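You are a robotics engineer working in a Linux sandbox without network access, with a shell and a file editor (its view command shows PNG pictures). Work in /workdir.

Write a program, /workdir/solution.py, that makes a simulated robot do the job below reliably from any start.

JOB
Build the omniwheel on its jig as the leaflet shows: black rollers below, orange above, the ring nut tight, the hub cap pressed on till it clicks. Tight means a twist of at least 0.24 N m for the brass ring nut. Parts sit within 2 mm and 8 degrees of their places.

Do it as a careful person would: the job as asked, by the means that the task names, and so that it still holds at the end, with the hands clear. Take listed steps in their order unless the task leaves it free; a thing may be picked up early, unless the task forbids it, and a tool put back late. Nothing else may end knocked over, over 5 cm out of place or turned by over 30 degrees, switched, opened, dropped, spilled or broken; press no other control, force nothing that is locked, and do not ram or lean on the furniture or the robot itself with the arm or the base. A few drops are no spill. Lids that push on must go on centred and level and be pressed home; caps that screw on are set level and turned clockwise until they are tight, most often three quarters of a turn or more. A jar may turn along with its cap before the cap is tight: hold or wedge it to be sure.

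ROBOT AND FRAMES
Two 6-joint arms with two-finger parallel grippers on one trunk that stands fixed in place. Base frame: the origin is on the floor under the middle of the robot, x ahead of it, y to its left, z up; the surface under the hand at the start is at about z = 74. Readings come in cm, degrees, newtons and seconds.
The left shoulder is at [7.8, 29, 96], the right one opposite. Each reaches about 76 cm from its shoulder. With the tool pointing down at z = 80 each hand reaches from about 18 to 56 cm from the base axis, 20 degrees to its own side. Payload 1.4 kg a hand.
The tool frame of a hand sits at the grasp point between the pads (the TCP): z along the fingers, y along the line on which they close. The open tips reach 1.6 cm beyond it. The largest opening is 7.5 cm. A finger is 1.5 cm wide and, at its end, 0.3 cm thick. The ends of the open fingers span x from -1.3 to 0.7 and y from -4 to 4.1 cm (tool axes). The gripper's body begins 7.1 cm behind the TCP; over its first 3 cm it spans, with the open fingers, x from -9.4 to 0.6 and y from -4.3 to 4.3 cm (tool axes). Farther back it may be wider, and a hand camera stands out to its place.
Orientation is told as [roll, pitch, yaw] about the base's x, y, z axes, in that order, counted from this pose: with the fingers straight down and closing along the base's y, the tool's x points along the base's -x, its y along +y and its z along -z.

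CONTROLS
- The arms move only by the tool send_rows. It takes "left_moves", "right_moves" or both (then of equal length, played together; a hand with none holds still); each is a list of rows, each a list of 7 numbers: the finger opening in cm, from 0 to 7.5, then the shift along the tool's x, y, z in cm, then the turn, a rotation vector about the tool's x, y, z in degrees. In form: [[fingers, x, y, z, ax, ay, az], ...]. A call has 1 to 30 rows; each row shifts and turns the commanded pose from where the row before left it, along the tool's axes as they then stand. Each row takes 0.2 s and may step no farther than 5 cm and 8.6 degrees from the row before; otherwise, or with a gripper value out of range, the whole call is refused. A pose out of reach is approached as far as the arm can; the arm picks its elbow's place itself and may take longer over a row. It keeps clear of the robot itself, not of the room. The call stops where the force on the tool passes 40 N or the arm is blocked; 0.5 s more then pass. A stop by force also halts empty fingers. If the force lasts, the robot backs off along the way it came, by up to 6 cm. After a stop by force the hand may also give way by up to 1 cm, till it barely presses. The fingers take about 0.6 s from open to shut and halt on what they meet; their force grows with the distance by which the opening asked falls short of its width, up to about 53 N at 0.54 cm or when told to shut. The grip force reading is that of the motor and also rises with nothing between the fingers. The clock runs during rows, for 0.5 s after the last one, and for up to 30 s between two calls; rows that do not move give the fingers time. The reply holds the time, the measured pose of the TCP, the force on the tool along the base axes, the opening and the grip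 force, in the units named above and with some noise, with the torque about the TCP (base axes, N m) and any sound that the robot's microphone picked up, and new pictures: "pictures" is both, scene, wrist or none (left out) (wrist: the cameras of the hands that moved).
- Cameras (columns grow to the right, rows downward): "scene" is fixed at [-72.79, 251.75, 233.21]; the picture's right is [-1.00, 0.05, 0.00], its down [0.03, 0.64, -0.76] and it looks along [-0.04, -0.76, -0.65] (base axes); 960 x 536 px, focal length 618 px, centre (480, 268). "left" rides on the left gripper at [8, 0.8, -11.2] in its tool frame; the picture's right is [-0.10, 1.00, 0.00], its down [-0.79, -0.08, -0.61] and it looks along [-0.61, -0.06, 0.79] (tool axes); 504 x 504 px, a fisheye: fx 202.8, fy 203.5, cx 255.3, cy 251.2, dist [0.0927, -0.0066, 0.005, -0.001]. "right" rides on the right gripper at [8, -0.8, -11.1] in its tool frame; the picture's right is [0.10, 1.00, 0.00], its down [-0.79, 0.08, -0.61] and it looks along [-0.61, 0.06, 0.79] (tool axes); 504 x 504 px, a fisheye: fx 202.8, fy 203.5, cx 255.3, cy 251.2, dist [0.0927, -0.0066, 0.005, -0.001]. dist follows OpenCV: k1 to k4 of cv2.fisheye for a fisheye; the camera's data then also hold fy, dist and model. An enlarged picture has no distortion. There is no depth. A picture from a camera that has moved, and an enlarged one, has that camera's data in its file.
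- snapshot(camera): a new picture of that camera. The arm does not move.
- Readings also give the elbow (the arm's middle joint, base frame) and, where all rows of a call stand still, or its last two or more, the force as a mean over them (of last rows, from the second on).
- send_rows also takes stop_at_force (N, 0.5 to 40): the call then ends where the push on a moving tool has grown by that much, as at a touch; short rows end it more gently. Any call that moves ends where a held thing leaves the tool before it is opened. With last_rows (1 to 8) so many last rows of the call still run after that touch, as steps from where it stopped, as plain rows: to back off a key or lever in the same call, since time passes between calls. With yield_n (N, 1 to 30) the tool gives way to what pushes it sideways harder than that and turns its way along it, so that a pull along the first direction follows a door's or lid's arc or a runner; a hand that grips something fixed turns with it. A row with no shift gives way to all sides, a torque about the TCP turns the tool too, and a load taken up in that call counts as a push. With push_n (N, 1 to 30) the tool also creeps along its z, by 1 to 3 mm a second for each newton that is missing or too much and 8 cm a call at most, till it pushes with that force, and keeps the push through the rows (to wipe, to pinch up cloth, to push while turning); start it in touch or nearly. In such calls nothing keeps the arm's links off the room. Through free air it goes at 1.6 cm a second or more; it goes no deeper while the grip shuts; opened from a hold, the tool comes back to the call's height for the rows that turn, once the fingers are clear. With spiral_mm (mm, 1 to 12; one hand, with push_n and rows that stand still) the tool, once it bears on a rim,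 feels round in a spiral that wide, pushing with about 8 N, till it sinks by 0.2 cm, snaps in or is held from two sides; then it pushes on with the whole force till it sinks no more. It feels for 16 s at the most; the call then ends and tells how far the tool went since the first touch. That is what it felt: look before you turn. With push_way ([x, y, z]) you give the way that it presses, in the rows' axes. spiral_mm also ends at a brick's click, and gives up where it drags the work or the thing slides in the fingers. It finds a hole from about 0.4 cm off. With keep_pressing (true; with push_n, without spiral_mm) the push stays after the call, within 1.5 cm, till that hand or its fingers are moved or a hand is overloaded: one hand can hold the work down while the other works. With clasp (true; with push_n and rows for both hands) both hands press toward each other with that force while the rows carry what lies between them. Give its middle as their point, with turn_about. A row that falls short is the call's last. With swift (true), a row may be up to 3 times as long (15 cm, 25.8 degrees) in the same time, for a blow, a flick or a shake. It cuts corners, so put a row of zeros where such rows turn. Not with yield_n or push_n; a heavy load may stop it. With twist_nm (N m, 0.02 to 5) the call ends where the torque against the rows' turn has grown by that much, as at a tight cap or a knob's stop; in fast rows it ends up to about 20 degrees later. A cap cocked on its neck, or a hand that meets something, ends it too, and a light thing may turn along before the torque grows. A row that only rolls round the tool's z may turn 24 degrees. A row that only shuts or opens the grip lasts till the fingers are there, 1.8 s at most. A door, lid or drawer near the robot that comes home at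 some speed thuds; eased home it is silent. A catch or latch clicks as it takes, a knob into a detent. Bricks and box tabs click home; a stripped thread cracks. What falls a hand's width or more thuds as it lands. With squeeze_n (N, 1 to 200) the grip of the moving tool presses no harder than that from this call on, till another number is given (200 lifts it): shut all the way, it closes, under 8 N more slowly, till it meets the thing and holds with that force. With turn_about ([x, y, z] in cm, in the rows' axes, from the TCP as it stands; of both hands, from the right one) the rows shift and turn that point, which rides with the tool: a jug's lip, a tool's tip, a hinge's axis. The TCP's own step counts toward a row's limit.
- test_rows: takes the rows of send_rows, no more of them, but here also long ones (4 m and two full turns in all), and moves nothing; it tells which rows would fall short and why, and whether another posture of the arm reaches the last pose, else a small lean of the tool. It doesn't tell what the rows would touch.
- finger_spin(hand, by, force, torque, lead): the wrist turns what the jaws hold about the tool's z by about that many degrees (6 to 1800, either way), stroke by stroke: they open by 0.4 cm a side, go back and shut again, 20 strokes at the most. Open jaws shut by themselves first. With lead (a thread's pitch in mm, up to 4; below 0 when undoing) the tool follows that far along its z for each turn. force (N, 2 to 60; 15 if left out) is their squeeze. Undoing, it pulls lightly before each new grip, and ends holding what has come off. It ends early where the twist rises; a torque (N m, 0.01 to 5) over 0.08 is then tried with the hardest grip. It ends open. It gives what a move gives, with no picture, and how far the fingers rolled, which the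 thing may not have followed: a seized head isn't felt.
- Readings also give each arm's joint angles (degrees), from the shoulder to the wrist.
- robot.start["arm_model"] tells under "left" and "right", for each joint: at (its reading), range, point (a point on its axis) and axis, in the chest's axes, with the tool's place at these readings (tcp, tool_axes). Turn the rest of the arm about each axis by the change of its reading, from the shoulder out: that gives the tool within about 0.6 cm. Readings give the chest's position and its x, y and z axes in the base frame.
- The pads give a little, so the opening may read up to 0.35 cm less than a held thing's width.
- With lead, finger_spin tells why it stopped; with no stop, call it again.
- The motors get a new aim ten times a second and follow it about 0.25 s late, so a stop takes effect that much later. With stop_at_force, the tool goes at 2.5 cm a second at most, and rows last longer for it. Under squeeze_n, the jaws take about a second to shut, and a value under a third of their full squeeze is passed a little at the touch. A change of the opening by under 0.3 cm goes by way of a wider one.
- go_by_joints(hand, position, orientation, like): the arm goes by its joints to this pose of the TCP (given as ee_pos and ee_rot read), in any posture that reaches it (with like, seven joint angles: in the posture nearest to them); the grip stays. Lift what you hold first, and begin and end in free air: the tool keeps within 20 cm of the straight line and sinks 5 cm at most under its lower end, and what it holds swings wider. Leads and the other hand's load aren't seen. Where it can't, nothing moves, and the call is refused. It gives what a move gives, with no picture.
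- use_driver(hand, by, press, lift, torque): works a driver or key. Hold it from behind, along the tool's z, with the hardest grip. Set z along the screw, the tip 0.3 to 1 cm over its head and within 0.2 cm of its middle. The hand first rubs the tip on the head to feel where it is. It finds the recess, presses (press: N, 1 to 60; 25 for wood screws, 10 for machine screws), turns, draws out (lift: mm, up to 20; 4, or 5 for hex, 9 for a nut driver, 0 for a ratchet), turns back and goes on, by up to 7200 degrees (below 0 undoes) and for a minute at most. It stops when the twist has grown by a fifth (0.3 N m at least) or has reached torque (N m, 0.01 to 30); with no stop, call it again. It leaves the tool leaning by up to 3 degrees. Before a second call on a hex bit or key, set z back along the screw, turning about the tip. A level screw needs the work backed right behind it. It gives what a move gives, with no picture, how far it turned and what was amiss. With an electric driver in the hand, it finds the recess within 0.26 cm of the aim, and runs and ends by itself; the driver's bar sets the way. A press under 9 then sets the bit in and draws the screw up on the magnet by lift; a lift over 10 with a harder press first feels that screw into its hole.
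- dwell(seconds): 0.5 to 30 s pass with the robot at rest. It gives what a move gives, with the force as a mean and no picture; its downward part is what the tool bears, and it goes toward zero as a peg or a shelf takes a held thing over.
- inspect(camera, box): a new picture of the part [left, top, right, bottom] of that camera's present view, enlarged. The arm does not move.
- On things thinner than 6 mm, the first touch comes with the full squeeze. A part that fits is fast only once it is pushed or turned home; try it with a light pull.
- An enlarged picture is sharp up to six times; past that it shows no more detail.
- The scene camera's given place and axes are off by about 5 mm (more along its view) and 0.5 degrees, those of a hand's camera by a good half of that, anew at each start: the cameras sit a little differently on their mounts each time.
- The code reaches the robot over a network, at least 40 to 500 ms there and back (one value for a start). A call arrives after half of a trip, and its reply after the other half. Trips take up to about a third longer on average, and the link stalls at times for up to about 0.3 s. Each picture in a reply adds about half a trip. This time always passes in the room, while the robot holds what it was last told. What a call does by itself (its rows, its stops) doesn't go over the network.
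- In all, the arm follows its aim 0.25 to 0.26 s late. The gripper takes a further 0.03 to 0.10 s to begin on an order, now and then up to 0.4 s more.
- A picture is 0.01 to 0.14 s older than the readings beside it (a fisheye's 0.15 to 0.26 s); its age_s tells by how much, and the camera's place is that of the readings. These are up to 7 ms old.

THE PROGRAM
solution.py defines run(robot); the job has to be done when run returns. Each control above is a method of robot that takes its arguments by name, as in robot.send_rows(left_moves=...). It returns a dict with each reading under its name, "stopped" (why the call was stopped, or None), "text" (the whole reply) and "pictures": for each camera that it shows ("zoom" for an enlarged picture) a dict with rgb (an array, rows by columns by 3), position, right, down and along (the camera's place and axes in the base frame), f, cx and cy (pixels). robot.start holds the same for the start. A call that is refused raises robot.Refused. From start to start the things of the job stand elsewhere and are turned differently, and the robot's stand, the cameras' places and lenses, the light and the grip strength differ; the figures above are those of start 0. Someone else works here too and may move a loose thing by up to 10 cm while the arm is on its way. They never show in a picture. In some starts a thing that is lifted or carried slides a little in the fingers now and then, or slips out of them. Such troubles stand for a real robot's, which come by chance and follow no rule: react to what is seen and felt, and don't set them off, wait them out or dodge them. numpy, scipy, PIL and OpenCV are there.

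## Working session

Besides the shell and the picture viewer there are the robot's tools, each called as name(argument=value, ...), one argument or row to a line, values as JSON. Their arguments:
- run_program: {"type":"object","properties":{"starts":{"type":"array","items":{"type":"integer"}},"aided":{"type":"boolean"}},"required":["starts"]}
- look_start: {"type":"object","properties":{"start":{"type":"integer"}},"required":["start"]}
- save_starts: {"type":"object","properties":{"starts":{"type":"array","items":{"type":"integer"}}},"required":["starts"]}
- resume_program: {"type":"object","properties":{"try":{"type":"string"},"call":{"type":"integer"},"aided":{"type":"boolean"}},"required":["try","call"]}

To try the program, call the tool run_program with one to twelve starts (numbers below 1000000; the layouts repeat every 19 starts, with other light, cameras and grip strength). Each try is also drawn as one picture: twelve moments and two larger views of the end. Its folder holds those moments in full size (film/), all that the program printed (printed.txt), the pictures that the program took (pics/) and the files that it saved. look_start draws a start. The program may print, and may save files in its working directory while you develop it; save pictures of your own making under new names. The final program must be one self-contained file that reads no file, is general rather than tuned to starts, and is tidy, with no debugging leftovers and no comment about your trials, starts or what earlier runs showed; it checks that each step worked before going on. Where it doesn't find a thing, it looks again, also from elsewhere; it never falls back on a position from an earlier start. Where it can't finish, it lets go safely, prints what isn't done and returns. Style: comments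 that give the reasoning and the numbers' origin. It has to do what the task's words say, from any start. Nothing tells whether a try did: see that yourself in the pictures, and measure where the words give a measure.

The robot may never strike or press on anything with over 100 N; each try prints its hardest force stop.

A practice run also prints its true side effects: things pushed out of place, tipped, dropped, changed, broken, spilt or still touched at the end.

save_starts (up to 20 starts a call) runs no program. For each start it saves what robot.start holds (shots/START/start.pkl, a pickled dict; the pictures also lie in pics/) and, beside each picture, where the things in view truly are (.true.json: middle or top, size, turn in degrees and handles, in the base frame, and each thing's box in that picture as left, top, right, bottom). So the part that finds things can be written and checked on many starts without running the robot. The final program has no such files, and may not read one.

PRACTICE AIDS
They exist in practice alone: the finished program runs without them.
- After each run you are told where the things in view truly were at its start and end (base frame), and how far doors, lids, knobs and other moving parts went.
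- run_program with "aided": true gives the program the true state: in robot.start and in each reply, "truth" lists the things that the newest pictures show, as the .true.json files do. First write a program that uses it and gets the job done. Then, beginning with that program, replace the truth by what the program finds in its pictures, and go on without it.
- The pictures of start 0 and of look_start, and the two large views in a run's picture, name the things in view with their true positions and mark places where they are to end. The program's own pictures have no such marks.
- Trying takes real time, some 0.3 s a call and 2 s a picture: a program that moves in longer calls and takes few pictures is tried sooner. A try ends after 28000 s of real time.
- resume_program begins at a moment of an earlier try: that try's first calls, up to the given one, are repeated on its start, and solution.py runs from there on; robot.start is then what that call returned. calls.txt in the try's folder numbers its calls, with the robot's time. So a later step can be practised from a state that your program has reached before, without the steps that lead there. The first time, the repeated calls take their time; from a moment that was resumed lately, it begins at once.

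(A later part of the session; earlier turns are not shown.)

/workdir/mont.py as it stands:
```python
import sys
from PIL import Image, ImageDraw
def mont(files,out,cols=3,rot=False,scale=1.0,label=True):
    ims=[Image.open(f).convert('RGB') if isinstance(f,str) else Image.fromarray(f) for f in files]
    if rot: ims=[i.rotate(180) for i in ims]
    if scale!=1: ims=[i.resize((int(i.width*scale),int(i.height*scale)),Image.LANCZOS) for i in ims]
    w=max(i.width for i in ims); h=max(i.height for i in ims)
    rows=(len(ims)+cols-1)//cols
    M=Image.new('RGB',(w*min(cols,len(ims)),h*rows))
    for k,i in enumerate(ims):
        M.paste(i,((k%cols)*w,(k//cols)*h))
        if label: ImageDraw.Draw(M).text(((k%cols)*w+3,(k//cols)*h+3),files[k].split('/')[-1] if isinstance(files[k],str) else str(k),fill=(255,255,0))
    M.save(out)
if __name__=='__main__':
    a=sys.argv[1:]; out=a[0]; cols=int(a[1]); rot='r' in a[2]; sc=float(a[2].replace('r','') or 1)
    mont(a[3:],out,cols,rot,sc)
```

```bash
cd /workdir && cat src/b_shapes.py src/d_vision.py src/e_colours.py
```

```text
# ---------------------------------------------------------------- solid models

EDGE_STEP = 0.1     # spacing of the points on a model's edges


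class Section:
    """A flat figure (loops round its pieces and its holes) with a table of distances."""
    CELL, BORDER = 0.02, 1.5

    def __init__(self, loops):
        self.low = np.vstack(loops).min(0) - self.BORDER
        size = ((np.vstack(loops).max(0) + self.BORDER - self.low) / self.CELL).astype(int) + 1
        mask = np.zeros(size[::-1], np.uint8)
        cv2.fillPoly(mask, [np.int32((loop - self.low) / self.CELL * 16) for loop in loops], 1, shift=4)
        self.table = self.CELL * (cv2.distanceTransform(1 - mask, cv2.DIST_L2, 5)
                                  - cv2.distanceTransform(mask, cv2.DIST_L2, 5) + 0.5)

    def distance(self, u, v):
        rows, columns = self.table.shape
        column = np.clip((u - self.low[0]) / self.CELL + 0.5, 0, columns - 1).astype(int)
        row = np.clip((v - self.low[1]) / self.CELL + 0.5, 0, rows - 1).astype(int)
        return self.table[row, column]


def along_path(corners):
    """Evenly spaced points on a chain of straight lines: rows of place and direction."""
    legs = np.diff(corners, axis=0)
    ends = np.r_[0, np.cumsum(norm(legs))]
    count = max(1, round(ends[-1] / EDGE_STEP))
    way = (np.arange(count) + 0.5) * ends[-1] / count
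    leg = np.searchsorted(ends, way) - 1
    directions = unit(legs)[leg]
    return np.c_[corners[leg] + directions * (way - ends[leg])[:, None], directions]


def around_loop(loop, z):
    return along_path(np.c_[np.r_[loop, loop[:1]], np.full(len(loop) + 1, z)])


def polar(radius, degrees):
    angles = np.radians(degrees)
    return radius * np.c_[np.cos(angles), np.sin(angles)]


def circle(radius):
    return polar(radius, np.arange(0, 360, 5))


def hexagon(across_flats):
    """Two of its flats face along x."""
    return polar(across_flats / np.sqrt(3), np.arange(30, 360, 60))


def rectangle(x0, x1, y0, y1):
    return np.array([[x0, y0], [x1, y0], [x1, y1], [x0, y1]], float)


class Prism:
    """A flat figure drawn out along z."""

    def __init__(self, loops, bottom, top, frame=np.eye(4)):
        self.section, self.bottom, self.top, self.frame = Section(loops), bottom, top, frame
        edges = [around_loop(loop, z) for loop in loops for z in (bottom, top)]
        for loop in loops:
            sides = unit(loop - np.roll(loop, 1, 0))
            sharp = (sides * np.roll(sides, -1, 0)).sum(1) < 0.8
            edges += [along_path(np.array([[x, y, bottom], [x, y, top]])) for x, y in loop[sharp]]
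        self.edges = np.vstack(edges)

    def distance(self, points):
        x, y, z = np.moveaxis(points, -1, 0)
        return np.maximum(self.section.distance(x, y), np.maximum(self.bottom - z, z - self.top))

    def outline(self, eye):
        return np.zeros((0, 6))


class Turned:
    """A body of revolution about z, from its outer profile of (radius, z) and its bore's radius."""

    def __init__(self, profile, bore=0.0, frame=np.eye(4)):
        profile = np.array(profile, float)
        self.frame = frame
        (first, bottom), (last, top) = profile[0], profile[-1]
        inner = bore or -1.0
        self.section = Section([np.r_[profile, [[inner, top], [inner, bottom]]]])
        rings = [(first, bottom), (last, top)] + ([(bore, bottom), (bore, top)] if bore else [])
        self.edges = np.vstack([around_loop(circle(radius), z) for radius, z in rings])
        self.flank = along_path(profile)

    def distance(self, points):
        x, y, z = np.moveaxis(points, -1, 0)
        return self.section.distance(np.hypot(x, y), z)

    def outline(self, eye):
        """Where the lines of sight from the eye graze the flank."""
        r, z, dr, dz = self.flank.T
        cosine = (r + dr / dz * (eye[2] - z)) / max(np.hypot(eye[0], eye[1]), 1e-6)
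        grazed = np.abs(cosine) < 0.9
        sides = []
        for sign in (-1, 1):
            angle = np.arctan2(eye[1], eye[0]) + sign * np.arccos(np.clip(cosine, -1, 1))
            c, s = np.cos(angle), np.sin(angle)
            points = np.c_[r * c, r * s, z]
            directions = unit(np.cross(np.c_[dz * c, dz * s, -dr], eye - points))
            sides.append(np.c_[points, directions][grazed])
        return np.vstack(sides)


class Lofted:
    """A body whose cross-sections are rectangles, from rows of (z, x0, x1, y0, y1) with rising z."""

    def __init__(self, sections, frame=np.eye(4)):
        self.sections, self.frame = np.array(sections, float), frame
        rings = np.array([np.c_[rectangle(*row[1:]), np.full(4, row[0])] for row in self.sections])
        self.edges = np.vstack([along_path(rings[:, corner]) for corner in range(4)]
                               + [around_loop(rings[-1, :, :2], rings[-1, 0, 2])])

    def bounds(self, z):
        return [np.interp(z, self.sections[:, 0], column) for column in self.sections.T[1:]]

    def distance(self, points):
        x, y, z = np.moveaxis(points, -1, 0)
        x0, x1, y0, y1 = self.bounds(z)
        return np.max([x0 - x, x - x1, y0 - y, y - y1, self.sections[0, 0] - z, z - self.sections[-1, 0]], axis=0)

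    def outline(self, eye):
        return np.zeros((0, 6))

    def skin(self, heights, spacings):
        """Points round the cross-sections at these heights."""
        points = []
        for z, spacing in np.broadcast(heights, spacings):
            corners = np.c_[rectangle(*self.bounds(z)), np.full(4, z)]
            for a, b in zip(corners, np.roll(corners, 1, 0)):
                points.extend(np.linspace(a, b, int(np.ceil(norm(b - a) / spacing)), endpoint=False))
        return np.array(points)


def moved_edges(pose, edges):
    return np.c_[apply(pose, edges[:, :3]), edges[:, 3:] @ pose[:3, :3].T]


class Shape:
    """A union of solids. Of the unseen ones only the outline of a round flank is looked for."""

    def __init__(self, *solids, unseen=()):
        self.solids = (*solids, *unseen)
        edges = np.vstack([moved_edges(solid.frame, solid.edges) for solid in solids])
        self.middle = (edges[:, :3].min(0) + edges[:, :3].max(0)) / 2
        self.radius = norm(edges[:, :3] - self.middle).max()
        # Where two solids merely join, half or all of a small ring round the edge is inside.
        first = unit(np.cross(edges[:, 3:], [0.36, 0.48, 0.8]))
        second = np.cross(edges[:, 3:], first)
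        ring = np.stack([edges[:, :3] + a * first + b * second for a, b in polar(0.12, np.arange(0, 360, 10))])
        buried = (self.distance(ring) < 0).mean(0)
        self.edges = edges[(np.abs(buried - 0.5) > 0.08) & (buried < 0.85)]

    def distance(self, points):
        """Signed distance from the surface; exact enough up to Section.BORDER."""
        return np.min([solid.distance(apply(inv(solid.frame), points)) for solid in self.solids], axis=0)

    def edges_from(self, eye):
        outlines = [moved_edges(solid.frame, solid.outline(apply(inv(solid.frame), eye))) for solid in self.solids]
        return np.vstack([self.edges] + outlines)


class Group:
    """Bodies that are fitted to a picture as one shape."""

    def __init__(self, bodies):
        self.bodies = bodies
        middles = np.array([apply(pose, shape.middle) for shape, pose in bodies])
        self.middle = middles.mean(0)
        self.radius = max(norm(middles - self.middle) + [shape.radius for shape, _ in bodies])

    def distance(self, points):
        return clearance(points, self.bodies)

    def edges_from(self, eye):
        return np.vstack([moved_edges(pose, shape.edges_from(apply(inv(pose), eye))) for shape, pose in self.bodies])


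def clearance(points, bodies):
    """Each point's distance from the nearest of the bodies, which are pairs of shape and pose."""
    gaps = np.full(points.shape[:-1], Section.BORDER)
    for shape, pose in bodies:
        offset = points - apply(pose, shape.middle)
        near = np.einsum("...i,...i", offset, offset) < (shape.radius + Section.BORDER) ** 2
        if near.any():
            gaps[near] = np.minimum(gaps[near], shape.distance(apply(inv(pose), points[near])))
    return gaps


# ---------------------------------------------------------------- pictures

class Camera:
    """A picture's lens at a pose (x right, y down, z ahead). hand: the bodies of the hand that carries it."""

    def __init__(self, picture, pose, hand=()):
        self.pose, self.hand = pose, list(hand)
        self.focal = np.array([picture["f"], picture.get("fy", picture["f"])])
        self.centre = np.array([picture["cx"], picture["cy"]]) - 0.5
        self.fisheye = picture.get("dist")
        self.size = np.array(picture["rgb"].shape[1::-1])

    def _bent(self, angle):
        return angle * np.polyval(np.r_[self.fisheye[::-1], 1], angle ** 2)

    def pixels(self, points):
        local = apply(inv(self.pose), points)
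        if self.fisheye is None:
            return self.centre + self.focal * local[..., :2] / np.maximum(local[..., 2:], 1e-3)
        angle = np.arctan2(norm(local[..., :2]), local[..., 2])
        return self.centre + self.focal * unit(local[..., :2]) * self._bent(np.minimum(angle, 1.6))[..., None]

    def rays(self, pixels):
        flat = (np.asarray(pixels, float) - self.centre) / self.focal
        if self.fisheye is not None:
            angles = np.linspace(0, 1.5, 300)
            flat = unit(flat) * np.tan(np.interp(norm(flat), self._bent(angles), angles))[..., None]
        return unit(np.concatenate([flat, np.ones_like(flat[..., :1])], -1)) @ self.pose[:3, :3].T

    def on_plane(self, pixels, z):
        rays, eye = self.rays(pixels), self.pose[:3, 3]
        return eye + rays * (z - eye[2]) / np.minimum(rays[..., 2:], -1e-3)

    def shows(self, pixels, border=3):
        return ((pixels > border) & (pixels < self.size - 1 - border)).all(-1)

    def facing(self, centre, offsets):
        """Points at these offsets from the centre, in the plane that faces the camera."""
        sight = unit(centre - self.pose[:3, 3])
        across = unit(np.cross(sight, self.pose[:3, 1]))
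        return centre + offsets @ [across, np.cross(sight, across)]

    def scale_at(self, point):
        """Pixels per cm."""
        return self.focal[0] / norm(point - self.pose[:3, 3])


class View(Camera):
    """A picture with its camera."""

    def __init__(self, picture, pose, hand=()):
        super().__init__(picture, pose, hand)
        self.rgb = picture["rgb"]
        self.smooth = cv2.GaussianBlur(self.rgb.astype(np.float32), (0, 0), 0.9)
        # Slopes are scaled by the brightness round about, so that edges in the shade count too.
        gain = 1 / np.sqrt(cv2.GaussianBlur(self.smooth.mean(2), (0, 0), 6) + 10)[..., None]
        self.slope_x = cv2.Sobel(self.smooth, cv2.CV_32F, 1, 0) / 8 * gain
        self.slope_y = cv2.Sobel(self.smooth, cv2.CV_32F, 0, 1) / 8 * gain

    def move(self, motion):
        self.pose = motion @ self.pose
        self.hand = [(shape, motion @ pose) for shape, pose in self.hand]

    def edge_strength(self, pixels, normals):
        """Colour change along the normals, less part of that across them. pixels: n x m x 2."""
        grid = pixels.astype(np.float32)
        dx, dy = (cv2.remap(slope, grid, None, cv2.INTER_LINEAR) for slope in (self.slope_x, self.slope_y))
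        nx, ny = normals[:, None, :1], normals[:, None, 1:]
        return norm(dx * nx + dy * ny), norm(dx * ny - dy * nx)


FAINT_EDGE = 0.22   # slope at which an edge counts by half; the cameras' grain gives about 0.08
SIGHT_STEPS = np.cumsum(np.linspace(0.08, 0.45, 44))


def edge_weight(along, across):
    square = np.maximum(along ** 2 - 3 * across ** 2, 0)
    return square / (along ** 2 + FAINT_EDGE ** 2)


def visible_edges(view, shape, pose, others=(), most=700):
    """The shape's edges (in its own frame) that neither it nor the other bodies hide."""
    eye = view.pose[:3, 3]
    edges = shape.edges_from(apply(inv(pose), eye))
    edges = edges[view.shows(view.pixels(apply(pose, edges[:, :3])))]
    if len(edges) > most:
        edges = edges[np.linspace(0, len(edges) - 1, most).astype(int)]
    points = apply(pose, edges[:, :3])
    sight = points[:, None] + unit(eye - points)[:, None] * SIGHT_STEPS[:, None]
    return edges[(clearance(sight, [(shape, pose), *view.hand, *others]) > -0.025).all(1)]


def projected(view, edges, pose):
    """Pixels of the edge points and the edges' normals in the picture."""
    edges = moved_edges(pose, edges)
    pixels = view.pixels(edges[:, :3])
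    return pixels, unit(view.pixels(edges[:, :3] + 0.01 * edges[:, 3:]) - pixels)[:, ::-1] * [1, -1]


def edge_candidates(view, pixels, normals, reach):
    """For each point, offsets along its normal and a weight that is above zero at edges only."""
    offsets = np.arange(-np.ceil(reach) - 1, np.ceil(reach) + 2)
    along, across = view.edge_strength(pixels[:, None] + normals[:, None] * offsets[:, None], normals)
    before, here, after = along[:, :-2], along[:, 1:-1], along[:, 2:]
    peak = (here > before) & (here >= after)
    fraction = np.where(peak, (after - before) / np.maximum(2 * (2 * here - before - after), 1e-9), 0)
    return offsets[1:-1] + fraction, peak * edge_weight(here, across[:, 1:-1])


class Fit:
    """A fitted pose. support: the share of the visible edges that the picture bears out."""

    def __init__(self, pose, covariance, support=0.0):
        self.pose, self.covariance, self.support = pose, covariance, support


def edge_evidence(view, edges, pose, window):
    """The picture's edges near each model point, and how that point moves across them with the pose."""
    pixels, normals = projected(view, edges, pose)
    slopes = np.stack([((view.pixels(apply(nudged(pose, step), edges[:, :3])) - pixels) * normals).sum(1)
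                       for step in 0.01 * np.eye(6)], 1) / 0.01
    return (*edge_candidates(view, pixels, normals, 3 * window), slopes)


def fit_pose(views, shape, pose, spread, others=(), reach=0.2):
    """Draws the shape's edges onto those of one or more pictures, from a pose that is within reach cm of them.

    spread: how far off that pose may be, as six standard deviations in the outer axes or as their
    covariance. Each model point weighs all picture edges near it, in a window that narrows from round to round.
    """
    views = views if isinstance(views, list) else [views]
    expected, spread = pose, np.asarray(spread, float)
    covariance = spread if spread.ndim == 2 else np.diag(spread ** 2)
    prior = np.linalg.inv(covariance)
    widest = max(2.0, reach * views[0].scale_at(apply(pose, shape.middle)))
    for round_, window in enumerate(np.r_[np.geomspace(widest, 1.0, 7), 1.0]):
        if round_ % 3 == 0:
            in_sight = [(view, visible_edges(view, shape, pose, others)) for view in views]
            in_sight = [(view, edges) for view, edges in in_sight if len(edges) >= 12]
            if not in_sight:
                return Fit(pose, covariance)
        offsets, strengths, slopes = map(np.vstack, zip(*[edge_evidence(view, edges, pose, window) for view, edges in in_sight]))
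        step, so_far = np.zeros(6), difference(expected, pose)
        for _ in range(5):
            nearness = strengths * np.exp(-0.5 * ((offsets - (slopes @ step)[:, None]) / window) ** 2)
            # Neighbouring points err alike, so all of them together count as some thirty measurements.
            weights = nearness / (nearness.sum(1, keepdims=True) + 0.2) / window ** 2 * 30 / max(len(slopes), 100)
            information = slopes.T @ (slopes * weights.sum(1, keepdims=True))
            step = np.linalg.solve(information + prior, slopes.T @ (weights * offsets).sum(1) - prior @ so_far)
        pose = nudged(pose, step)
    return Fit(pose, np.linalg.inv(information + prior), nearness.max(1).mean())


def best_of(fits):
    return max(fits, key=lambda fit: fit.support)


def slide_search(view, shape, poses, reach, others=(), keep=3):
    """Slides the edges of each pose over the picture by up to reach cm; gives the best poses."""
    middle = apply(poses[0], shape.middle)
    scale = view.scale_at(middle)
    cell = max(2, round(0.1 * scale))
    span = int(reach * scale / cell) + 1
    maps = []
    for nx, ny in polar(1, np.arange(0, 180, 22.5)).astype(np.float32):
        along = norm(view.slope_x * nx + view.slope_y * ny)
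        weight = edge_weight(along / 2, norm(view.slope_x * ny - view.slope_y * nx) / 2)
        small = cv2.resize(weight, None, fx=1 / cell, fy=1 / cell, interpolation=cv2.INTER_AREA)
        # Taking off the wider surroundings keeps clutter from attracting the model.
        maps.append(np.pad(cv2.GaussianBlur(small, (0, 0), 0.8) - 0.7 * cv2.GaussianBlur(small, (0, 0), 4), span + 1))
    windows = np.lib.stride_tricks.sliding_window_view(np.array(maps), (2 * span + 1,) * 2, axis=(1, 2))
    found = []
    for pose in poses:
        edges = visible_edges(view, shape, pose, others, most=350)
        if len(edges) < 12:
            continue
        pixels, normals = projected(view, edges, pose)
        layer = np.round(np.degrees(np.arctan2(normals[:, 1], normals[:, 0])) / 22.5).astype(int) % 8
        column, row = ((pixels + 0.5) / cell).astype(int).T + 1
        score = windows[layer, row, column].mean(0)
        down, right = np.array(np.unravel_index(score.argmax(), score.shape)) - span
        middle = apply(pose, shape.middle)
        there = view.on_plane(view.pixels(middle) + cell * np.array([right, down]), middle[2])
        found.append((score.max(), shift(*(there - middle)) @ pose))
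    return [pose for _, pose in sorted(found, key=lambda entry: -entry[0])[:keep]] or poses[:1]


def best_fit(view, shape, poses, spread, reach, others=()):
    """The best supported fit that is within reach cm of one of the poses."""
    starts = slide_search(view, shape, poses, reach, others)
    return best_of(fit_pose(view, shape, start, spread, others, 0.25) for start in starts)


def own_pixels(view, shape, pose, others=()):
    """Rows and columns of a sample of the pixels that would show this body."""
    middle, eye = apply(pose, shape.middle), view.pose[:3, 3]
    plane = view.facing(middle, shape.radius * np.mgrid[-1:1:22j, -1:1:22j].reshape(2, -1).T)
    sight = plane[:, None] + unit(plane - eye)[:, None] * np.arange(-shape.radius - 8, shape.radius, 0.25)[:, None]
    inside = clearance(sight, [(shape, pose)]) < -0.05
    hidden = np.cumsum(clearance(sight, [*view.hand, *others]) < 0, axis=1) > 0
    pixels = view.pixels(plane[(inside & ~hidden).any(1)])
    return tuple(np.round(pixels[view.shows(pixels)]).astype(int).T[::-1])


# ---------------------------------------------------------------- colours, and the table seen from above

TABLE_TINT = np.array([0.76, 1.0, 0.88])    # the green mat's colour, where the white disc is neutral
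GRID_STEP = 0.5
GRID_X, GRID_Y = np.arange(10, 92, GRID_STEP), np.arange(-62, 62, GRID_STEP)
GRID = np.stack(np.meshgrid(GRID_X, GRID_Y, [TABLE_Z], indexing="ij"), -1)[:, :, 0]
WITHIN_REACH = (np.hypot(GRID[..., 0] - 6, np.abs(GRID[..., 1]) - 30) < 79) & (np.abs(GRID[..., 1]) < 59)
LEVELS = np.arange(0.9, 10, 1.0)            # heights over the table at which the pictures are laid together


def blurred(image, pixels):
    return cv2.GaussianBlur(image.astype(np.float32), (0, 0), pixels)


def mat_colour(view):
    """The mat's colour in a wide picture. It stands for the light and the camera's colour cast."""
    pixels = view.pixels(GRID[24:130:2, 36:-36:2]).reshape(-1, 2)
    column, row = pixels[view.shows(pixels)].astype(int).T
    colours = view.smooth[row, column]
    return np.median(colours[(colours[:, 1] > 1.08 * colours[:, 0]) & (colours[:, 1] > 50)], axis=0)


def colour_masks(view, mat):
    """Where the picture has each of the parts' colours. The limits lie halfway between their measured values."""
    hue, saturation, value = cv2.split(cv2.cvtColor(np.float32(view.smooth / mat * TABLE_TINT), cv2.COLOR_RGB2HSV))
    hue = wrapped(hue - 150) + 150
    green = (np.abs(hue - 150) < 22) & (saturation > 0.15) & (value > 0.4)
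    light = (cv2.blur(value * green, (71, 71)) + 0.01) / (cv2.blur(np.float32(green), (71, 71)) + 0.01)
    value = value / light
    plain = ~green & (saturation < 0.3)
    vivid = saturation > 0.42
    white = plain & (value > 1.15) & (saturation < 0.07)
    return {"green": green,
            "plain": plain,
            "black": plain & (value < 0.58),
            "dark": plain & (value < 0.85),
            "steel": plain & (value > 0.58),
            "grey": plain & (value > 0.58) & ~white,
            "white": white,
            "red": vivid & (hue < 10),
            "orange": vivid & (hue >= 10) & (hue < 32),
            "brass": vivid & (hue >= 32) & (hue < 70),
            "blue": vivid & (np.abs(hue - 219) < 20)}


def outlines_of(camera, bodies, brush=7):
    """A mask of the convex outlines of the bodies' solids, drawn with a brush so many pixels wide."""
    mask = np.zeros(camera.size[::-1], np.uint8)
    for shape, pose in bodies:
        for solid in shape.solids:
            pixels = camera.pixels(apply(pose @ solid.frame, solid.edges[:, :3]))
            if camera.shows(pixels).any():
                cv2.fillConvexPoly(mask, cv2.convexHull(np.int32(pixels)), 1)
    return cv2.dilate(mask, np.ones((brush, brush), np.uint8)) > 0


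def open_sight(camera):
    """The part of a wide picture that is neither the hand itself nor the lens's rim."""
    mask = np.zeros(camera.size[::-1], np.uint8)
    cv2.circle(mask, tuple(int(v) for v in camera.size // 2), int(camera.size[0] * 0.478), 1, -1)
    return (mask > 0) & ~outlines_of(camera, camera.hand)


def from_above(view, masks, height):
    """The masks as they fall on the plane at this height over the table."""
    pixels = np.float32(view.pixels(GRID + [0, 0, height]))
    return [cv2.remap(np.float32(mask), pixels, None, cv2.INTER_LINEAR) for mask in masks]


def ring_mean(image, inner, outer):
    """The mean over a ring round each place of a picture from above."""
    steps = np.arange(-int(outer / GRID_STEP), int(outer / GRID_STEP) + 1) * GRID_STEP
    radius = np.hypot(*np.meshgrid(steps, steps))
    ring = np.float32((radius >= inner) & (radius <= outer))
    return cv2.filter2D(image, -1, ring / ring.sum())


class Glance:
    """A wide picture, sorted into colours."""

    def __init__(self, view):
        self.view, self.mat, self.sight = view, mat_colour(view), open_sight(view)
        self.masks = colour_masks(view, self.mat)


def likely_places(glances, colour, look, floors=(0,), region=WITHIN_REACH, known=()):
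    """Where a thing of this colour and look may stand, the likeliest first. The known bodies don't count.

    Laid together on a plane at the right height, the pictures agree on a patch of its colour.
    """
    masks = [(glance.view, glance.masks[colour], glance.sight & ~outlines_of(glance.view, known, 3)) for glance in glances]
    scores = []
    for floor in floors:
        score = 1.0
        for height, inner, outer in look.spots:
            hits, seen = np.sum([from_above(view, [mask & sight, sight], floor + height) for view, mask, sight in masks], axis=0)
            share = hits / (seen + 0.5)
            score = np.minimum(score, ring_mean(share, 0, inner) - ring_mean(share, outer, outer + 1))
        scores.append(blurred(score, 0.7))
    score = np.max(scores, axis=0)
    size = 2 * round(0.75 * look.spots[0][2] / GRID_STEP) + 1
    top = (score == cv2.dilate(score, np.ones((size, size), np.uint8))) & (score > 0.15) & region
    places = GRID[top] + np.outer(np.array(floors)[np.argmax(scores, axis=0)[top]], [0, 0, 1])
    return places[np.argsort(-score[top])]
```

```bash
cd /workdir && cat ed.py lib.py sm.py tr.py mk.sh; ls runs | tail -8
```

```text
def sub(f,a,b,n=1):
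    f='/workdir/src/'+f if '/' not in f else f
    s=open(f).read(); assert a in s,(f,a); open(f,'w').write(s.replace(a,b) if n==0 else s.replace(a,b,n))
def between(f,a,b,new):
    f='/workdir/src/'+f if '/' not in f else f
    s=open(f).read(); i=s.index(a); j=s.index(b,i+1) if b else len(s); open(f,'w').write(s[:i]+new+s[j:])
import glob, glob as _g, pickle, time, sys, os, json, re
for _f in sorted(_g.glob('/workdir/src/[a-y]_*.py'))+['/workdir/dev_head.py']: exec(compile(open(_f).read(),_f,'exec'))
from mont import mont
np.set_printoptions(precision=2,suppress=True,linewidth=220)
class R0: start=pickle.load(open('/workdir/shots/0/start.pkl','rb'))
def truth(layout):
    out={}
    for f in _g.glob('/workdir/shots/%d/pics/*.true.json'%layout):
        j=json.load(open(f)); j=j if isinstance(j,list) else next(v for v in j.values() if isinstance(v,list))
        for t in j:
            if 'centre' in t: out[(t['name'],tuple(np.round(t['centre'],1)))]=t.get('yaw',0)
    for f in _g.glob('/workdir/runs/007_start%d/out.pkl'%(layout+19)):
        for c in pickle.load(open(f,'rb')):
            for t in c['truth']: out[(t['name'],tuple(np.round(t['centre'],1)))]=t.get('yaw',0)
    res=[]
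    for (n,c),y in out.items():
        if not any(n==m and norm(np.array(c)-d)<.5 for m,d,_ in res): res.append((n,np.array(c),y))
    return res
import sys,re
# short story of a run
for run in sys.argv[1:]:
    out=[]; n=0
    for l in open('/workdir/runs/%s/notes.txt'%run):
        m=re.match(r'\[(\d+) (\d+)\] (.*)',l)
        if not m:
            if 'Error' in l or 'Unfinished:' in l: out.append(l.strip()[:150])
            continue
        k,t,s=m.groups()
        if s.startswith('PLAN'):
            w=s.split(); n=0
            out.append('|%s %s-'%(k,w[1]) if 'NONE' in s else '|%s %s %s'%(k,w[1],re.sub(r'.*\] (.)\w+ w (\S+) open \S+ drop (\S+) (\S+) (\S+) seat.*',r'\1 w\2 d\3 \5',s)))
        elif s.startswith('  lowered'): n+=1+(s[-1]!='0')*10
        elif s.startswith('INSTALLED'): out.append('ok%d'%n)
        elif s.startswith('NOT SEATED'): out.append('NOTSEATED%d'%n)
        elif s.startswith('REACH'): out.append('|%s DRAW'%k)
        elif s.startswith(' refine') and 'False' in s: out.append('%s GONE'%k)
        elif s.startswith('!') or s.startswith('END'): out.append('[%s %s] '%(k,t)+s[:90])
        elif 'STOPPED' in s: out.append('%s STOP(%s)'%(k,s.strip()[8:48]))
    print(run,' '.join(out),'\n')
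import pickle,sys
run,a,b=sys.argv[1],int(sys.argv[2]),int(sys.argv[3]); keys=sys.argv[4:]; last=None
for l in pickle.load(open('runs/%s/log.pkl'%run,'rb')):
    if l[0]=='call' and a<=l[1]<=b and l[2]!='send_rows':
        o=' '.join('%s%s y%.0f t%s'%(t['name'][:3],t['centre'],t.get('yaw',0),t.get('tilt')) for t in l[4].get('truth',[]) if 'centre' in t and any(k in t['name'] for k in keys))
        if o!=last and o: print(l[1],o)
        last=o
#!/bin/sh
cd /workdir && cat src/[a-y]_*.py dev_head.py dev_run.py "$@" > solution.py && python -c "import solution"
027_start1
027_start13
027_start4
027_start8
028_start0
028_start13
028_start15
028_start8
```

```bash
cd /workdir && python sm.py 028_start13 028_start0 | cut -c1-3000; grep -n "NUT\|push\|stroke\|STOPPED" runs/028_start0/notes.txt | tail -42 | cut -c1-210
```

```text
028_start13 [73 93] !survey lacks |75 hub l w2.2 d0.0 p-0/r0 ok1 |98 grey l w5.71 d0.0 p20/r0 ok1 |124 black l w2.0 d0.22 p25/r42 ok2 |157 black l w2.0 d0.22 p-0/r-36 ok1 |181 black l w2.0 d0.22 p-0/r-36 ok1 |200 black l w2.0 d0.38 p24/r30 ok1 |218 black l w2.0 d0.38 p24/r-30 ok1 |243 black- |243 black- |243 black- |243 DRAW |252 black- |252 black- |252 black- |252 DRAW |260 black- |260 black- |260 black- |260 DRAW |269 black- |269 black- |269 black- |269 DRAW |277 black- |277 black- |277 black- |277 DRAW |286 black l w3.2 d0.88 p12/r0 ok1 |309 white l w5.71 d0.0 p20/r0 ok1 |343 orange l w3.2 d0.78 p-0/r0 ok1 |367 orange l w2.0 d0.3 p8/r-36 ok1 |394 orange r w2.0 d0.34 p-0/r30 ok1 |416 orange l w2.0 d0.37 p44/r-30 ok1 |442 orange l w3.2 d0.88 p12/r0 ok1 |466 orange- |466 orange- |466 orange- |466 DRAW |474 orange- |474 orange l w2.0 d0.0 p48/r0 [489 862] !nopick |491 orange- |491 orange l w2.0 d0.0 p42/r-6 [501 880] !nopick |503 orange- |503 orange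 l w2.0 d0.0 p48/r0 [514 901] !nopick |516 orange- |516 orange l w2.0 d0.0 p42/r-6 [526 920] !nopick |528 orange- |528 orange l w2.0 d0.0 p48/r0 [542 944] !nopick |544 orange- |544 orange- |544 orange- |544 DRAW |552 orange- |552 orange- |552 orange- |552 DRAW |560 orange- |560 orange- |560 orange r w2.0 d0.0 p35/r0 |561 blue r w3.5 d0.0 p35/r0 |575 orange r w2.0 d0.38 p35/r30 [585 1036] !nopick |587 orange r w2.0 d0.38 p30/r30 [598 1056] !nopick |600 orange r w2.0 d0.38 p30/r30 [616 1083] !nopick |618 orange r w2.0 d0.38 p40/r30 [632 1107] !nopick |634 orange r w2.0 d0.38 p30/r30 [645 1128] !nopick |647 orange- |647 orange r w2.0 d0.0 p41/r12 |666 orange r w2.0 d0.38 p40/r30 ok3 |701 blue r w3.5 d0.0 p35/r0 ok1 |729 ring l w3.36 d0.85 p28/r0 [745 1325] !stroke left 0.0 232.0 826 STOP(stopped in row 3 (left hand): the torque) ok1 |855 hub r w2.4 d0.4 p35/r0 ok1 [883 1668] END real 2217 wait 2011 

028_start0 [73 88] !survey lacks |75 black l w2.0 d0.0 p10/r0 |88 hub l w2.2 d0.0 p35/r0 ok11 |107 grey- |107 grey- |107 grey l w2.57 d0.0 p48/r0 |109 white l w5.71 d0.0 p20/r0 |123 grey- |123 grey l w2.57 d0.0 p48/r0 |138 grey r w5.71 d0.0 p35/r0 ok1 |167 black l w2.0 d0.22 p30/r42 ok1 |189 black l w2.0 d0.22 p30/r-42 ok1 |213 black l w2.0 d0.22 p7/r-42 ok1 |241 black l w2.0 d0.26 p22/r36 [260 418] !lineup none [276 441] !doubt black roller 4 0.15 0.44 [ 0.06  0.19  0.57  0.53  7.59 -5.73] [282 450] !doubt black roller 4 0.14 0.46 [ 0.05  0.21  0.54  0.21  4.65 -6.87] NOTSEATED2 |283 black r w2.0 d0.22 p25/r42 ok1 |308 black l w2.0 d0.38 p30/r-30 ok2 |335 black l w3.2 d0.88 p12/r0 ok1 |355 white l w5.71 d0.0 p20/r0 ok1 |387 orange r w2.0 d0.37 p28/r-36 ok2 |419 orange r w2.0 d0.38 p35/r30 ok1 |442 orange r w2.0 d0.34 p-0/r30 ok1 |464 orange r w2.0 d0.38 p35/r-30 ok2 |496 orange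 r w3.2 d1.0 p36/r0 ok1 |530 orange- |530 orange r w2.0 d0.0 p48/r0 |547 orange l w3.2 d0.88 p12/r0 ok3 |591 blue l w3.5 d0.0 p42/r0 ok11 |618 ring r w3.36 d0.85 p42/r0 [637 1097] !stroke left 6.0 224.0 715 STOP(stopped in row 24 (left hand): the torqu) ok1 |744 hub r w2.4 d0.4 p35/r0 [872 1562] !NOT INSERTED |881 hub r w2.4 d0.4 p35/r0 [1002 1761] !NOT INSERTED |1011 hub r w2.4 d0.4 p35/r0 [1027 1801] !nopick |1029 hub r w2.4 d0.4 p42/r0 [1045 1824] !nopick |1047 hub r w2.4 d0.4 p48/r0 [1063 1848] !nopick |1065 hub r w2.4 d0.4 p28/r0 [1186 2047] !NOT INSERTED |1195 hub r w2.4 d0.4 p35/r0 [1318 2262] !NOT INSERTED |1327 hub r w2.4 d0.4 p35/r0 ok3 [1409 2406] END real 3232 wait 2915 

790:[672 1192] NUT 0.56 0.49 1.64
795:[677 1206]     push 1.5 F [-5.1  2.2  0.4] T [-0.08 -0.09  0.09] yaw -42.78 lag [ 0.33  0.15  0.3  -0.07 -0.76  0.55] z 85.62 gap 3.33
798:[681 1214] NUT 0.5 0.53 1.31
802:[685 1228]     push 1.5 F [-2.6  1.7  0.9] T [-0.08 -0.06  0.03] yaw -43.08 lag [ 0.28 -0.02  0.17 -0.09 -0.77  0.24] z 85.58 gap 3.35
805:[689 1236] NUT 0.39 0.51 1.45
808:[692 1248]     push 1.5 F [ 5.5 -2.5  2.2] T [-0.08  0.05  0.08] yaw -42.98 lag [ 0.34  0.    0.37 -0.41 -0.95  0.36] z 85.47 gap 3.33
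811:[696 1256] NUT 0.29 0.51 1.4
814:[699 1269]     push 1.5 F [ 2.6 -2.1  1.2] T [-0.05 -0.03  0.03] yaw -42.99 lag [ 0.37 -0.01  0.46  0.08 -1.08  0.34] z 85.5 gap 3.32
817:[703 1278] NUT 0.18 0.52 0.91
820:[707 1298]     push 1.5 F [ 7.4 -2.6  1.4] T [-0.03  0.06  0.07] yaw -42.89 lag [ 0.37 -0.06  0.44 -0.13 -1.07  0.44] z 85.42 gap 3.27
823:[711 1306] NUT 0.09 0.5 1.05
826:[715 1327]    STOPPED stopped in row 24 (left hand): the torque grew by the amount asked; the commanded pose is now the measured one
827:[715 1327]     push 1.5 F [-1.7 -0.5  0.5] T [ 0.03 -0.01  0.  ] yaw -28.75 lag [0. 0. 0. 0. 0. 0.] z 85.21 gap 3.28
830:[719 1335] NUT 0.02 0.55 1.36
836:[725 1344]     push 3 F [-0.8 -0.6  2.5] T [0.03 0.07 0.24] yaw 174.29 lag [ 0.5  -0.26  0.93 -1.1  -1.41  0.92] z 85.16 gap 3.3
837:[726 1345]     push 3 F [ 6.4 -3.9  4. ] T [0.01 0.13 0.36] yaw 171.9 lag [ 0.52 -0.23  1.01 -1.03 -1.38  1.53] z 85.24 gap 3.3
838:[727 1346]     push 3 F [-2.6  1.4  2.1] T [-0.03  0.02  0.3 ] yaw 170.13 lag [ 0.44 -0.33  0.93 -1.03 -1.29  1.64] z 85.17 gap 3.3
839:[728 1347]     push 3 F [ 5.7 -2.6  3.7] T [-0.05  0.1   0.41] yaw 168.21 lag [ 0.44 -0.41  0.99 -1.06 -1.28  1.64] z 85.23 gap 3.3
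840:[729 1348]     push 3 F [-1.1 -0.2  2.2] T [0.   0.   0.37] yaw 167.32 lag [ 0.46 -0.35  0.92 -1.06 -1.28  1.85] z 85.16 gap 3.3
841:[730 1348]     push 3 F [-4.8  1.4  1.7] T [-0.02 -0.13  0.43] yaw 165.72 lag [ 0.42 -0.35  0.91 -1.   -1.12  2.25] z 85.15 gap 3.3
842:[731 1349]     push 3 F [ 0.6 -1.3  3.7] T [ 0.01 -0.02  0.44] yaw 164.88 lag [ 0.46 -0.33  0.94 -1.1  -1.31  2.46] z 85.18 gap 3.3
843:[732 1350]     push 3 F [-1.2 -1.2  2.5] T [0.   0.   0.43] yaw 164.13 lag [ 0.42 -0.37  0.94 -1.06 -1.24  2.66] z 85.18 gap 3.3
844:[733 1351]     push 3 F [-0.7  0.7  0.7] T [-0.01  0.05  0.45] yaw 163.18 lag [ 0.43 -0.33  0.93 -1.07 -1.22  2.76] z 85.17 gap 3.3
845:[734 1352]     push 3 F [-6.8  1.6  1.8] T [-0.03 -0.06  0.49] yaw 161.84 lag [ 0.4  -0.29  0.91 -1.07 -0.96  2.48] z 85.16 gap 3.3
846:[735 1353]     push 3 F [-2.2 -0.9  4.2] T [0.02 0.05 0.52] yaw 160.98 lag [ 0.42 -0.32  0.91 -1.12 -1.06  2.58] z 85.16 gap 3.3
965:[832 1500]     push 4 F [1.6 1.1 1.7] T [-0.01 -0.01 -0.02] yaw 139.34 lag [ 1.04  1.46  2.39  3.49 -3.81 -0.03] z 86.71 gap 2.31
966:[833 1501]     push 8 F [-0.7 -0.5  5.9] T [ 0.06 -0.06 -0.01] yaw 139.59 lag [ 2.33  2.79  4.7   7.53 -7.49  0.25] z 86.47 gap 2.31
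967:[834 1503]     push 12 F [ 2.7  2.2 10.1] T [ 0.   -0.02  0.01] yaw 139.44 lag [  3.52   4.11   6.46  10.62 -10.7    0.25] z 85.94 gap 2.31
968:[835 1504]     push 15 F [-2.1 -2.1 10.8] T [ 0.04 -0.09 -0.04] yaw 139.55 lag [  4.74   5.16   7.88  13.67 -13.37   0.18] z 85.77 gap 2.31
969:[836 1506]     push 18 F [ 3.6  3.8 14.1] T [ 0.02 -0.05  0.02] yaw 139.54 lag [  5.81   6.45   9.13  16.29 -15.9    0.36] z 85.58 gap 2.33
970:[837 1509]     push 1.5 F [-5.3 -5.9 -0.8] T [ 0.   -0.1  -0.04] yaw 139.43 lag [-0.08  0.13  0.25 -0.01 -0.75 -0.13] z 86.34 gap 2.31
1542:[1295 2224]     push 4 F [-2.8 -2.6  4.2] T [-0.09 -0.04  0.01] yaw 140.26 lag [ 1.2   1.32  2.53  3.73 -4.13 -0.14] z 86.65 gap 2.28
1543:[1296 2226]     push 8 F [-3.6 -3.8  6.8] T [ 0.06 -0.11 -0.01] yaw 140.59 lag [ 2.35  2.87  4.89  7.5  -7.66  0.28] z 86.45 gap 2.28
1544:[1297 2227]     push 12 F [ 3.9  4.2 11.1] T [ 0.04 -0.08  0.05] yaw 140.64 lag [  3.66   4.37   7.04  11.32 -11.15   0.4 ] z 86.27 gap 2.28
1545:[1298 2228]     push 15 F [ 3.9  3.1 14. ] T [ 0.02 -0.11  0.04] yaw 140.82 lag [  4.72   5.53   8.4   13.95 -13.67   0.61] z 86.06 gap 2.28
1546:[1299 2230]     push 18 F [ 1.3  1.2 15.7] T [-0.02  0.01  0.  ] yaw 140.76 lag [  5.79   6.45   9.25  16.17 -16.05   0.54] z 85.47 gap 2.28
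1547:[1300 2233]     push 1.5 F [-3.  -2.7  0.9] T [ 0.03 -0.04 -0.03] yaw 140.59 lag [ 0.1   0.09  0.32  0.27 -1.17 -0.16] z 86.19 gap 2.28
1671:[1398 2385]     push 4 F [3.4 1.7 1.9] T [0.04 0.   0.03] yaw 140.33 lag [ 1.11  1.35  2.23  3.83 -3.86  0.04] z 86.37 gap 2.28
1672:[1399 2386]     push 8 F [1.9 1.7 5. ] T [ 0.02 -0.07  0.  ] yaw 140.43 lag [ 2.38  2.75  4.56  7.5  -7.35  0.2 ] z 86.14 gap 2.28
1673:[1400 2388]     push 12 F [6.2 5.  9.9] T [0.01 0.03 0.03] yaw 140.44 lag [  3.76   4.34   6.7   11.48 -11.09   0.25] z 85.95 gap 2.28
1675:[1401 2389]     push 15 F [ 2.9  2.7 11.7] T [0.05 0.03 0.03] yaw 140.53 lag [  4.93   5.6    8.06  14.3  -13.84   0.36] z 85.72 gap 2.28
1676:[1402 2392]     push 1.5 F [6.5 5.9 0.5] T [ 0.03  0.09 -0.01] yaw 140.43 lag [ 0.28  0.53  0.55  1.3  -1.83  0.01] z 86.39 gap 2.28
```

```bash
cd /workdir && awk -F'[][ ]' '$2>=474 && $2<=503' runs/028_start13/notes.txt | cut -c1-200; echo; awk -F'[][ ]' '$2>=575 && $2<=600' runs/028_start13/notes.txt | cut -c1-200; python tr.py 028_start13 466 666 orange blue | cut -c1-420 | head -30
```

```text
[474 839]  refine orange roller left True sup 0.74 moved [  0.01  -0.54  -0.01  -0.21  -0.04 -17.66] at [68.76 -0.63 75.27]
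[474 839] PLAN orange roller [68.76 -0.63 75.27] NONE 0.2s
[474 839] PLAN orange roller [68.76 -0.63 75.27] left w 2.0 open 3.0 drop 0.0 p40/r30 p48/r0 seat 0 [-12.26 -10.25   1.  ] 0.3s
[476 842]  refine orange roller left True sup 0.64 moved [-0.18  0.09  0.03 -0.37 -0.09 -0.69] at [68.58 -0.53 75.3 ]
[477 844]     glide [-0.12  0.25 -1.24] err [-0.14 -0.34  0.21] rot 0.33 F [ 9.1 -3.3 -3. ] Tz -0.06
[478 846]     glide [ 0.14  0.34 -0.21] err [-0.07 -0.13  0.08] rot 0.17 F [-2.   0.  -1.2] Tz 0.03
[479 847]     glide [ 0.07  0.13 -0.08] err [-0.07 -0.15  0.07] rot 0.27 F [ 0.4  0.6 -0.3] Tz -0.02
[480 848]     glide [ 0.07  0.15 -0.07] err [-0.09 -0.12 -0.1 ] rot 0.31 F [-9.8  4.2  2.5] Tz -0.03
[481 850]     glide [0.09 0.12 0.1 ] err [-0.2   0.03 -0.47] rot 0.37 F [-8.   2.8 -0.1] Tz 0.06
[482 851]     glide [ 0.2  -0.03  0.47] err [-0.01 -0.08  0.02] rot 0.15 F [-9.3  2.9  2. ] Tz 0.02
[483 853]     glide [ 0.01  0.08 -1.72] err [ 0.13 -0.17  0.52] rot 0.75 F [-0.6  0.1  0.2] Tz -0.03
[484 854]     glide [-0.13  0.17 -0.52] err [ 0.21 -0.17  0.59] rot 0.69 F [ 0.5 -0.3  0.1] Tz 0.01
[485 856]     glide [-0.21  0.17 -0.59] err [ 0.13 -0.12  0.46] rot 0.51 F [-10.1   4.    2.5] Tz 0.1
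[486 858]     glide [-0.13  0.12 -0.46] err [ 0.24 -0.09  0.44] rot 0.44 F [-8.5  4.5  2.9] Tz 0.05
[487 859]     glide [-0.24  0.09 -0.44] err [ 0.28 -0.11  0.56] rot 0.93 F [ 5.4 -2.4 -2. ] Tz 0.01
[488 860]     glide [-0.28  0.11 -0.56] err [ 0.26 -0.1   0.45] rot 0.53 F [-9.2  3.7  3.5] Tz 0.03
[489 862]     glide [-0.26  0.1  -0.45] err [ 0.21 -0.08  0.44] rot 0.73 F [-9.3  3.6  2.3] Tz -0.04
[489 862] !nopick
[491 864]  refine orange roller left True sup 0.72 moved [ 0.21 -0.05  0.01 -0.01 -0.01  0.49] at [68.79 -0.58 75.31]
[491 864] PLAN orange roller [68.79 -0.58 75.31] NONE 0.2s
[491 864] PLAN orange roller [68.79 -0.58 75.31] left w 2.0 open 3.0 drop 0.0 p36/r30 p42/r-6 seat 0 [-12.26 -10.25   1.  ] 0.2s
[493 868]  refine orange roller left True sup 0.68 moved [-0.15  0.05  0.02  0.07 -0.04 -0.03] at [68.65 -0.52 75.33]
[494 870]     glide [-0.02  0.32 -1.43] err [-0.   -0.06  0.06] rot 0.17 F [ 6.7 -2.5 -1.1] Tz 0.06
[495 872]     glide [ 0.    0.06 -1.76] err [ 0.18 -0.16  0.57] rot 0.77 F [ 7.8 -2.9 -0.7] Tz -0.03
[496 873]     glide [-0.18  0.16 -0.57] err [ 0.09 -0.14  0.44] rot 0.86 F [-8.6  4.   2.7] Tz 0.01
[497 875]     glide [-0.09  0.14 -0.44] err [ 0.07 -0.14  0.45] rot 0.67 F [-4.   1.9  2.3] Tz 0.0
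[498 876]     glide [-0.07  0.14 -0.45] err [ 0.12 -0.13  0.54] rot 0.67 F [ 5.5 -3.5  0.2] Tz 0.02
[499 877]     glide [-0.12  0.13 -0.54] err [ 0.1  -0.09  0.53] rot 0.5 F [ 2.9 -1.2  1. ] Tz 0.03
[500 879]     glide [-0.1   0.09 -0.53] err [ 0.17 -0.09  0.58] rot 0.43 F [ 8.  -3.1 -1.9] Tz -0.07
[501 880]     glide [-0.17  0.09 -0.58] err [ 0.12 -0.1   0.56] rot 0.49 F [ 4.3 -1.6 -1.3] Tz -0.06
[501 880] !nopick
[503 884]  refine orange roller left True sup 0.72 moved [ 0.37 -0.13  0.13 -0.1  -0.03  0.57] at [69.02 -0.65 75.46]
[503 884] PLAN orange roller [69.02 -0.65 75.46] NONE 0.2s
[503 884] PLAN orange roller [69.02 -0.65 75.46] left w 2.0 open 3.5 drop 0.0 p40/r30 p48/r0 seat 0 [-12.26 -10.25   1.  ] 0.2s

[575 1020]  refine orange roller right True sup 0.75 moved [-0.02 -0.   -0.15 -0.16  0.01 -0.62] at [65.57 -0.35 75.03]
[575 1020] PLAN orange roller [65.57 -0.35 75.03] right w 2.0 open 3.0 drop 0.38 p39/r-18 p35/r30 seat 4 [ 2.05 -3.44  6.32] 0.2s
[577 1023]  refine orange roller right True sup 0.74 moved [ 0.05 -0.16  0.02 -0.27 -0.02  0.14] at [65.62 -0.51 75.06]
[578 1025]     glide [ 0.11 -0.45 -1.27] err [-0.01  0.08 -0.04] rot 0.34 F [-0.2  0.5  0.8] Tz -0.01
[579 1027]     glide [ 0.01 -0.08 -1.66] err [0.07 0.1  0.2 ] rot 0.43 F [-7.2 -2.9  1.7] Tz 0.03
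[580 1028]     glide [-0.07 -0.1  -0.2 ] err [0.14 0.05 0.31] rot 0.5 F [8.  2.3 1.8] Tz -0.08
[581 1030]     glide [-0.14 -0.05 -0.31] err [0.08 0.03 0.24] rot 0.42 F [-4.3 -1.3  2.4] Tz -0.05
[582 1031]     glide [-0.08 -0.03 -0.24] err [0.17 0.04 0.66] rot 0.47 F [-3.8 -2.5 -0.3] Tz 0.0
[583 1033]     glide [-0.17 -0.04 -0.66] err [0.12 0.03 0.2 ] rot 0.54 F [-7.4 -3.4  1.1] Tz 0.0
[584 1034]     glide [-0.12 -0.03 -0.2 ] err [0.25 0.01 0.26] rot 0.45 F [ 3.3  0.7 -0.1] Tz 0.0
[585 1036]     glide [-0.25 -0.01 -0.26] err [0.23 0.02 0.48] rot 0.7 F [ 9.1  2.4 -1.8] Tz -0.03
[585 1036] !nopick
[587 1038]  refine orange roller right True sup 0.77 moved [-0.01  0.19  0.1   0.13 -0.06 -0.26] at [65.61 -0.33 75.15]
[587 1038] PLAN orange roller [65.61 -0.33 75.15] right w 2.0 open 3.0 drop 0.38 p31/r-24 p30/r30 seat 4 [ 2.05 -3.44  6.32] 0.3s
[589 1042]  refine orange roller right True sup 0.76 moved [-0.05 -0.12 -0.02 -0.16 -0.03  0.16] at [65.55 -0.44 75.13]
[590 1044]     glide [-0.07 -0.35 -1.48] err [0.04 0.13 0.18] rot 0.29 F [-7.9 -3.1  0.4] Tz 0.0
[591 1045]     glide [-0.04 -0.13 -0.18] err [0.02 0.04 0.12] rot 0.29 F [-0.2  0.1  0.3] Tz -0.04
[592 1047]     glide [-0.02 -0.04 -1.82] err [0.09 0.12 0.29] rot 0.36 F [-5.9 -2.2  0.1] Tz 0.0
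[593 1048]     glide [-0.09 -0.12 -0.29] err [0.2  0.15 0.41] rot 0.64 F [4.9 2.5 0.6] Tz -0.01
[594 1050]     glide [-0.2  -0.15 -0.41] err [0.21 0.07 0.43] rot 0.55 F [9.5 4.4 0.1] Tz 0.01
[595 1051]     glide [-0.21 -0.07 -0.43] err [0.15 0.02 0.4 ] rot 0.19 F [ 6.2  3.1 -2.3] Tz 0.05
[596 1053]     glide [-0.15 -0.02 -0.4 ] err [0.21 0.09 0.42] rot 0.66 F [ 8.8  5.3 -0.7] Tz -0.06
[597 1054]     glide [-0.21 -0.09 -0.42] err [0.09 0.07 0.44] rot 0.72 F [ 9.8  3.2 -0.9] Tz 0.05
[598 1056]     glide [-0.09 -0.07 -0.44] err [0.1  0.03 0.39] rot 0.33 F [ 8.   4.  -1.3] Tz -0.1
[598 1056] !nopick
[600 1059]  refine orange roller right True sup 0.76 moved [ 0.18  0.07  0.03  0.14 -0.06 -0.23] at [65.73 -0.37 75.16]
[600 1059] PLAN orange roller [65.73 -0.37 75.16] right w 2.0 open 3.0 drop 0.38 p31/r-24 p30/r30 seat 4 [ 2.05 -3.44  6.32] 0.3s
466 blu[60.4, -3.3, 75.3] y-81 t0 ora[52.0, 10.1, 80.4] y-87 t39 ora[44.0, 9.7, 80.4] y-88 t11 ora[70.7, -0.7, 75.0] y117 t0 ora[49.9, 13.5, 80.4] y-28 t42 ora[46.1, 6.5, 80.4] y152 t29 ora[45.9, 13.4, 80.4] y33 t68
474 blu[60.4, -3.3, 75.3] y-81 t0 ora[52.0, 10.1, 80.4] y-87 t39 ora[44.0, 9.7, 80.4] y-88 t11 ora[68.8, -0.3, 75.0] y99 t79 ora[49.9, 13.5, 80.4] y-28 t42 ora[46.1, 6.5, 80.4] y152 t29 ora[45.9, 13.4, 80.4] y33 t68
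491 blu[60.4, -3.3, 75.3] y-81 t0 ora[52.0, 10.1, 80.4] y-87 t39 ora[44.0, 9.7, 80.4] y-88 t11 ora[68.9, -0.3, 75.0] y100 t79 ora[49.9, 13.5, 80.4] y-28 t42 ora[46.1, 6.5, 80.4] y152 t29 ora[45.9, 13.4, 80.4] y33 t68
503 blu[60.4, -3.3, 75.3] y-81 t0 ora[52.0, 10.1, 80.4] y-87 t39 ora[44.0, 9.7, 80.4] y-88 t11 ora[69.1, -0.3, 75.0] y101 t79 ora[49.9, 13.5, 80.4] y-28 t42 ora[46.1, 6.5, 80.4] y152 t29 ora[45.9, 13.4, 80.4] y33 t68
528 blu[60.4, -3.3, 75.3] y-81 t0 ora[52.0, 10.1, 80.4] y-87 t39 ora[44.0, 9.7, 80.4] y-88 t11 ora[69.6, -0.2, 75.0] y101 t50 ora[49.9, 13.5, 80.4] y-28 t42 ora[46.1, 6.5, 80.4] y152 t29 ora[45.9, 13.4, 80.4] y33 t68
552 blu[60.4, -3.3, 75.3] y-81 t0 ora[52.0, 10.1, 80.4] y-87 t39 ora[44.0, 9.7, 80.4] y-88 t11 ora[67.4, -0.4, 75.0] y96 t169 ora[49.9, 13.5, 80.4] y-28 t42 ora[46.1, 6.5, 80.4] y152 t29 ora[45.9, 13.4, 80.4] y33 t68
560 blu[60.3, -3.3, 75.3] y-80 t0 ora[52.0, 10.1, 80.4] y-87 t39 ora[44.0, 9.7, 80.4] y-88 t11 ora[65.6, -0.2, 75.0] y82 t96 ora[49.9, 13.5, 80.4] y-28 t42 ora[46.1, 6.5, 80.4] y152 t29 ora[45.9, 13.4, 80.4] y33 t68
575 blu[33.9, -2.8, 75.3] y-39 t0 ora[52.0, 10.1, 80.4] y-87 t39 ora[44.0, 9.7, 80.4] y-88 t11 ora[65.6, -0.2, 75.0] y82 t96 ora[49.9, 13.5, 80.4] y-28 t42 ora[46.1, 6.5, 80.4] y152 t29 ora[45.9, 13.4, 80.4] y33 t68
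600 blu[33.9, -2.8, 75.3] y-39 t0 ora[52.0, 10.1, 80.4] y-87 t39 ora[44.0, 9.7, 80.4] y-88 t11 ora[65.8, -0.2, 75.0] y82 t107 ora[49.9, 13.5, 80.4] y-28 t42 ora[46.1, 6.5, 80.4] y152 t29 ora[45.9, 13.4, 80.4] y33 t68
666 blu[33.9, -2.8, 75.3] y-39 t0 ora[52.0, 10.1, 80.4] y-87 t39 ora[44.0, 9.7, 80.4] y-88 t11 ora[31.5, 7.5, 75.0] y41 t128 ora[49.9, 13.5, 80.4] y-28 t42 ora[46.1, 6.5, 80.4] y152 t29 ora[45.9, 13.4, 80.4] y33 t68
```

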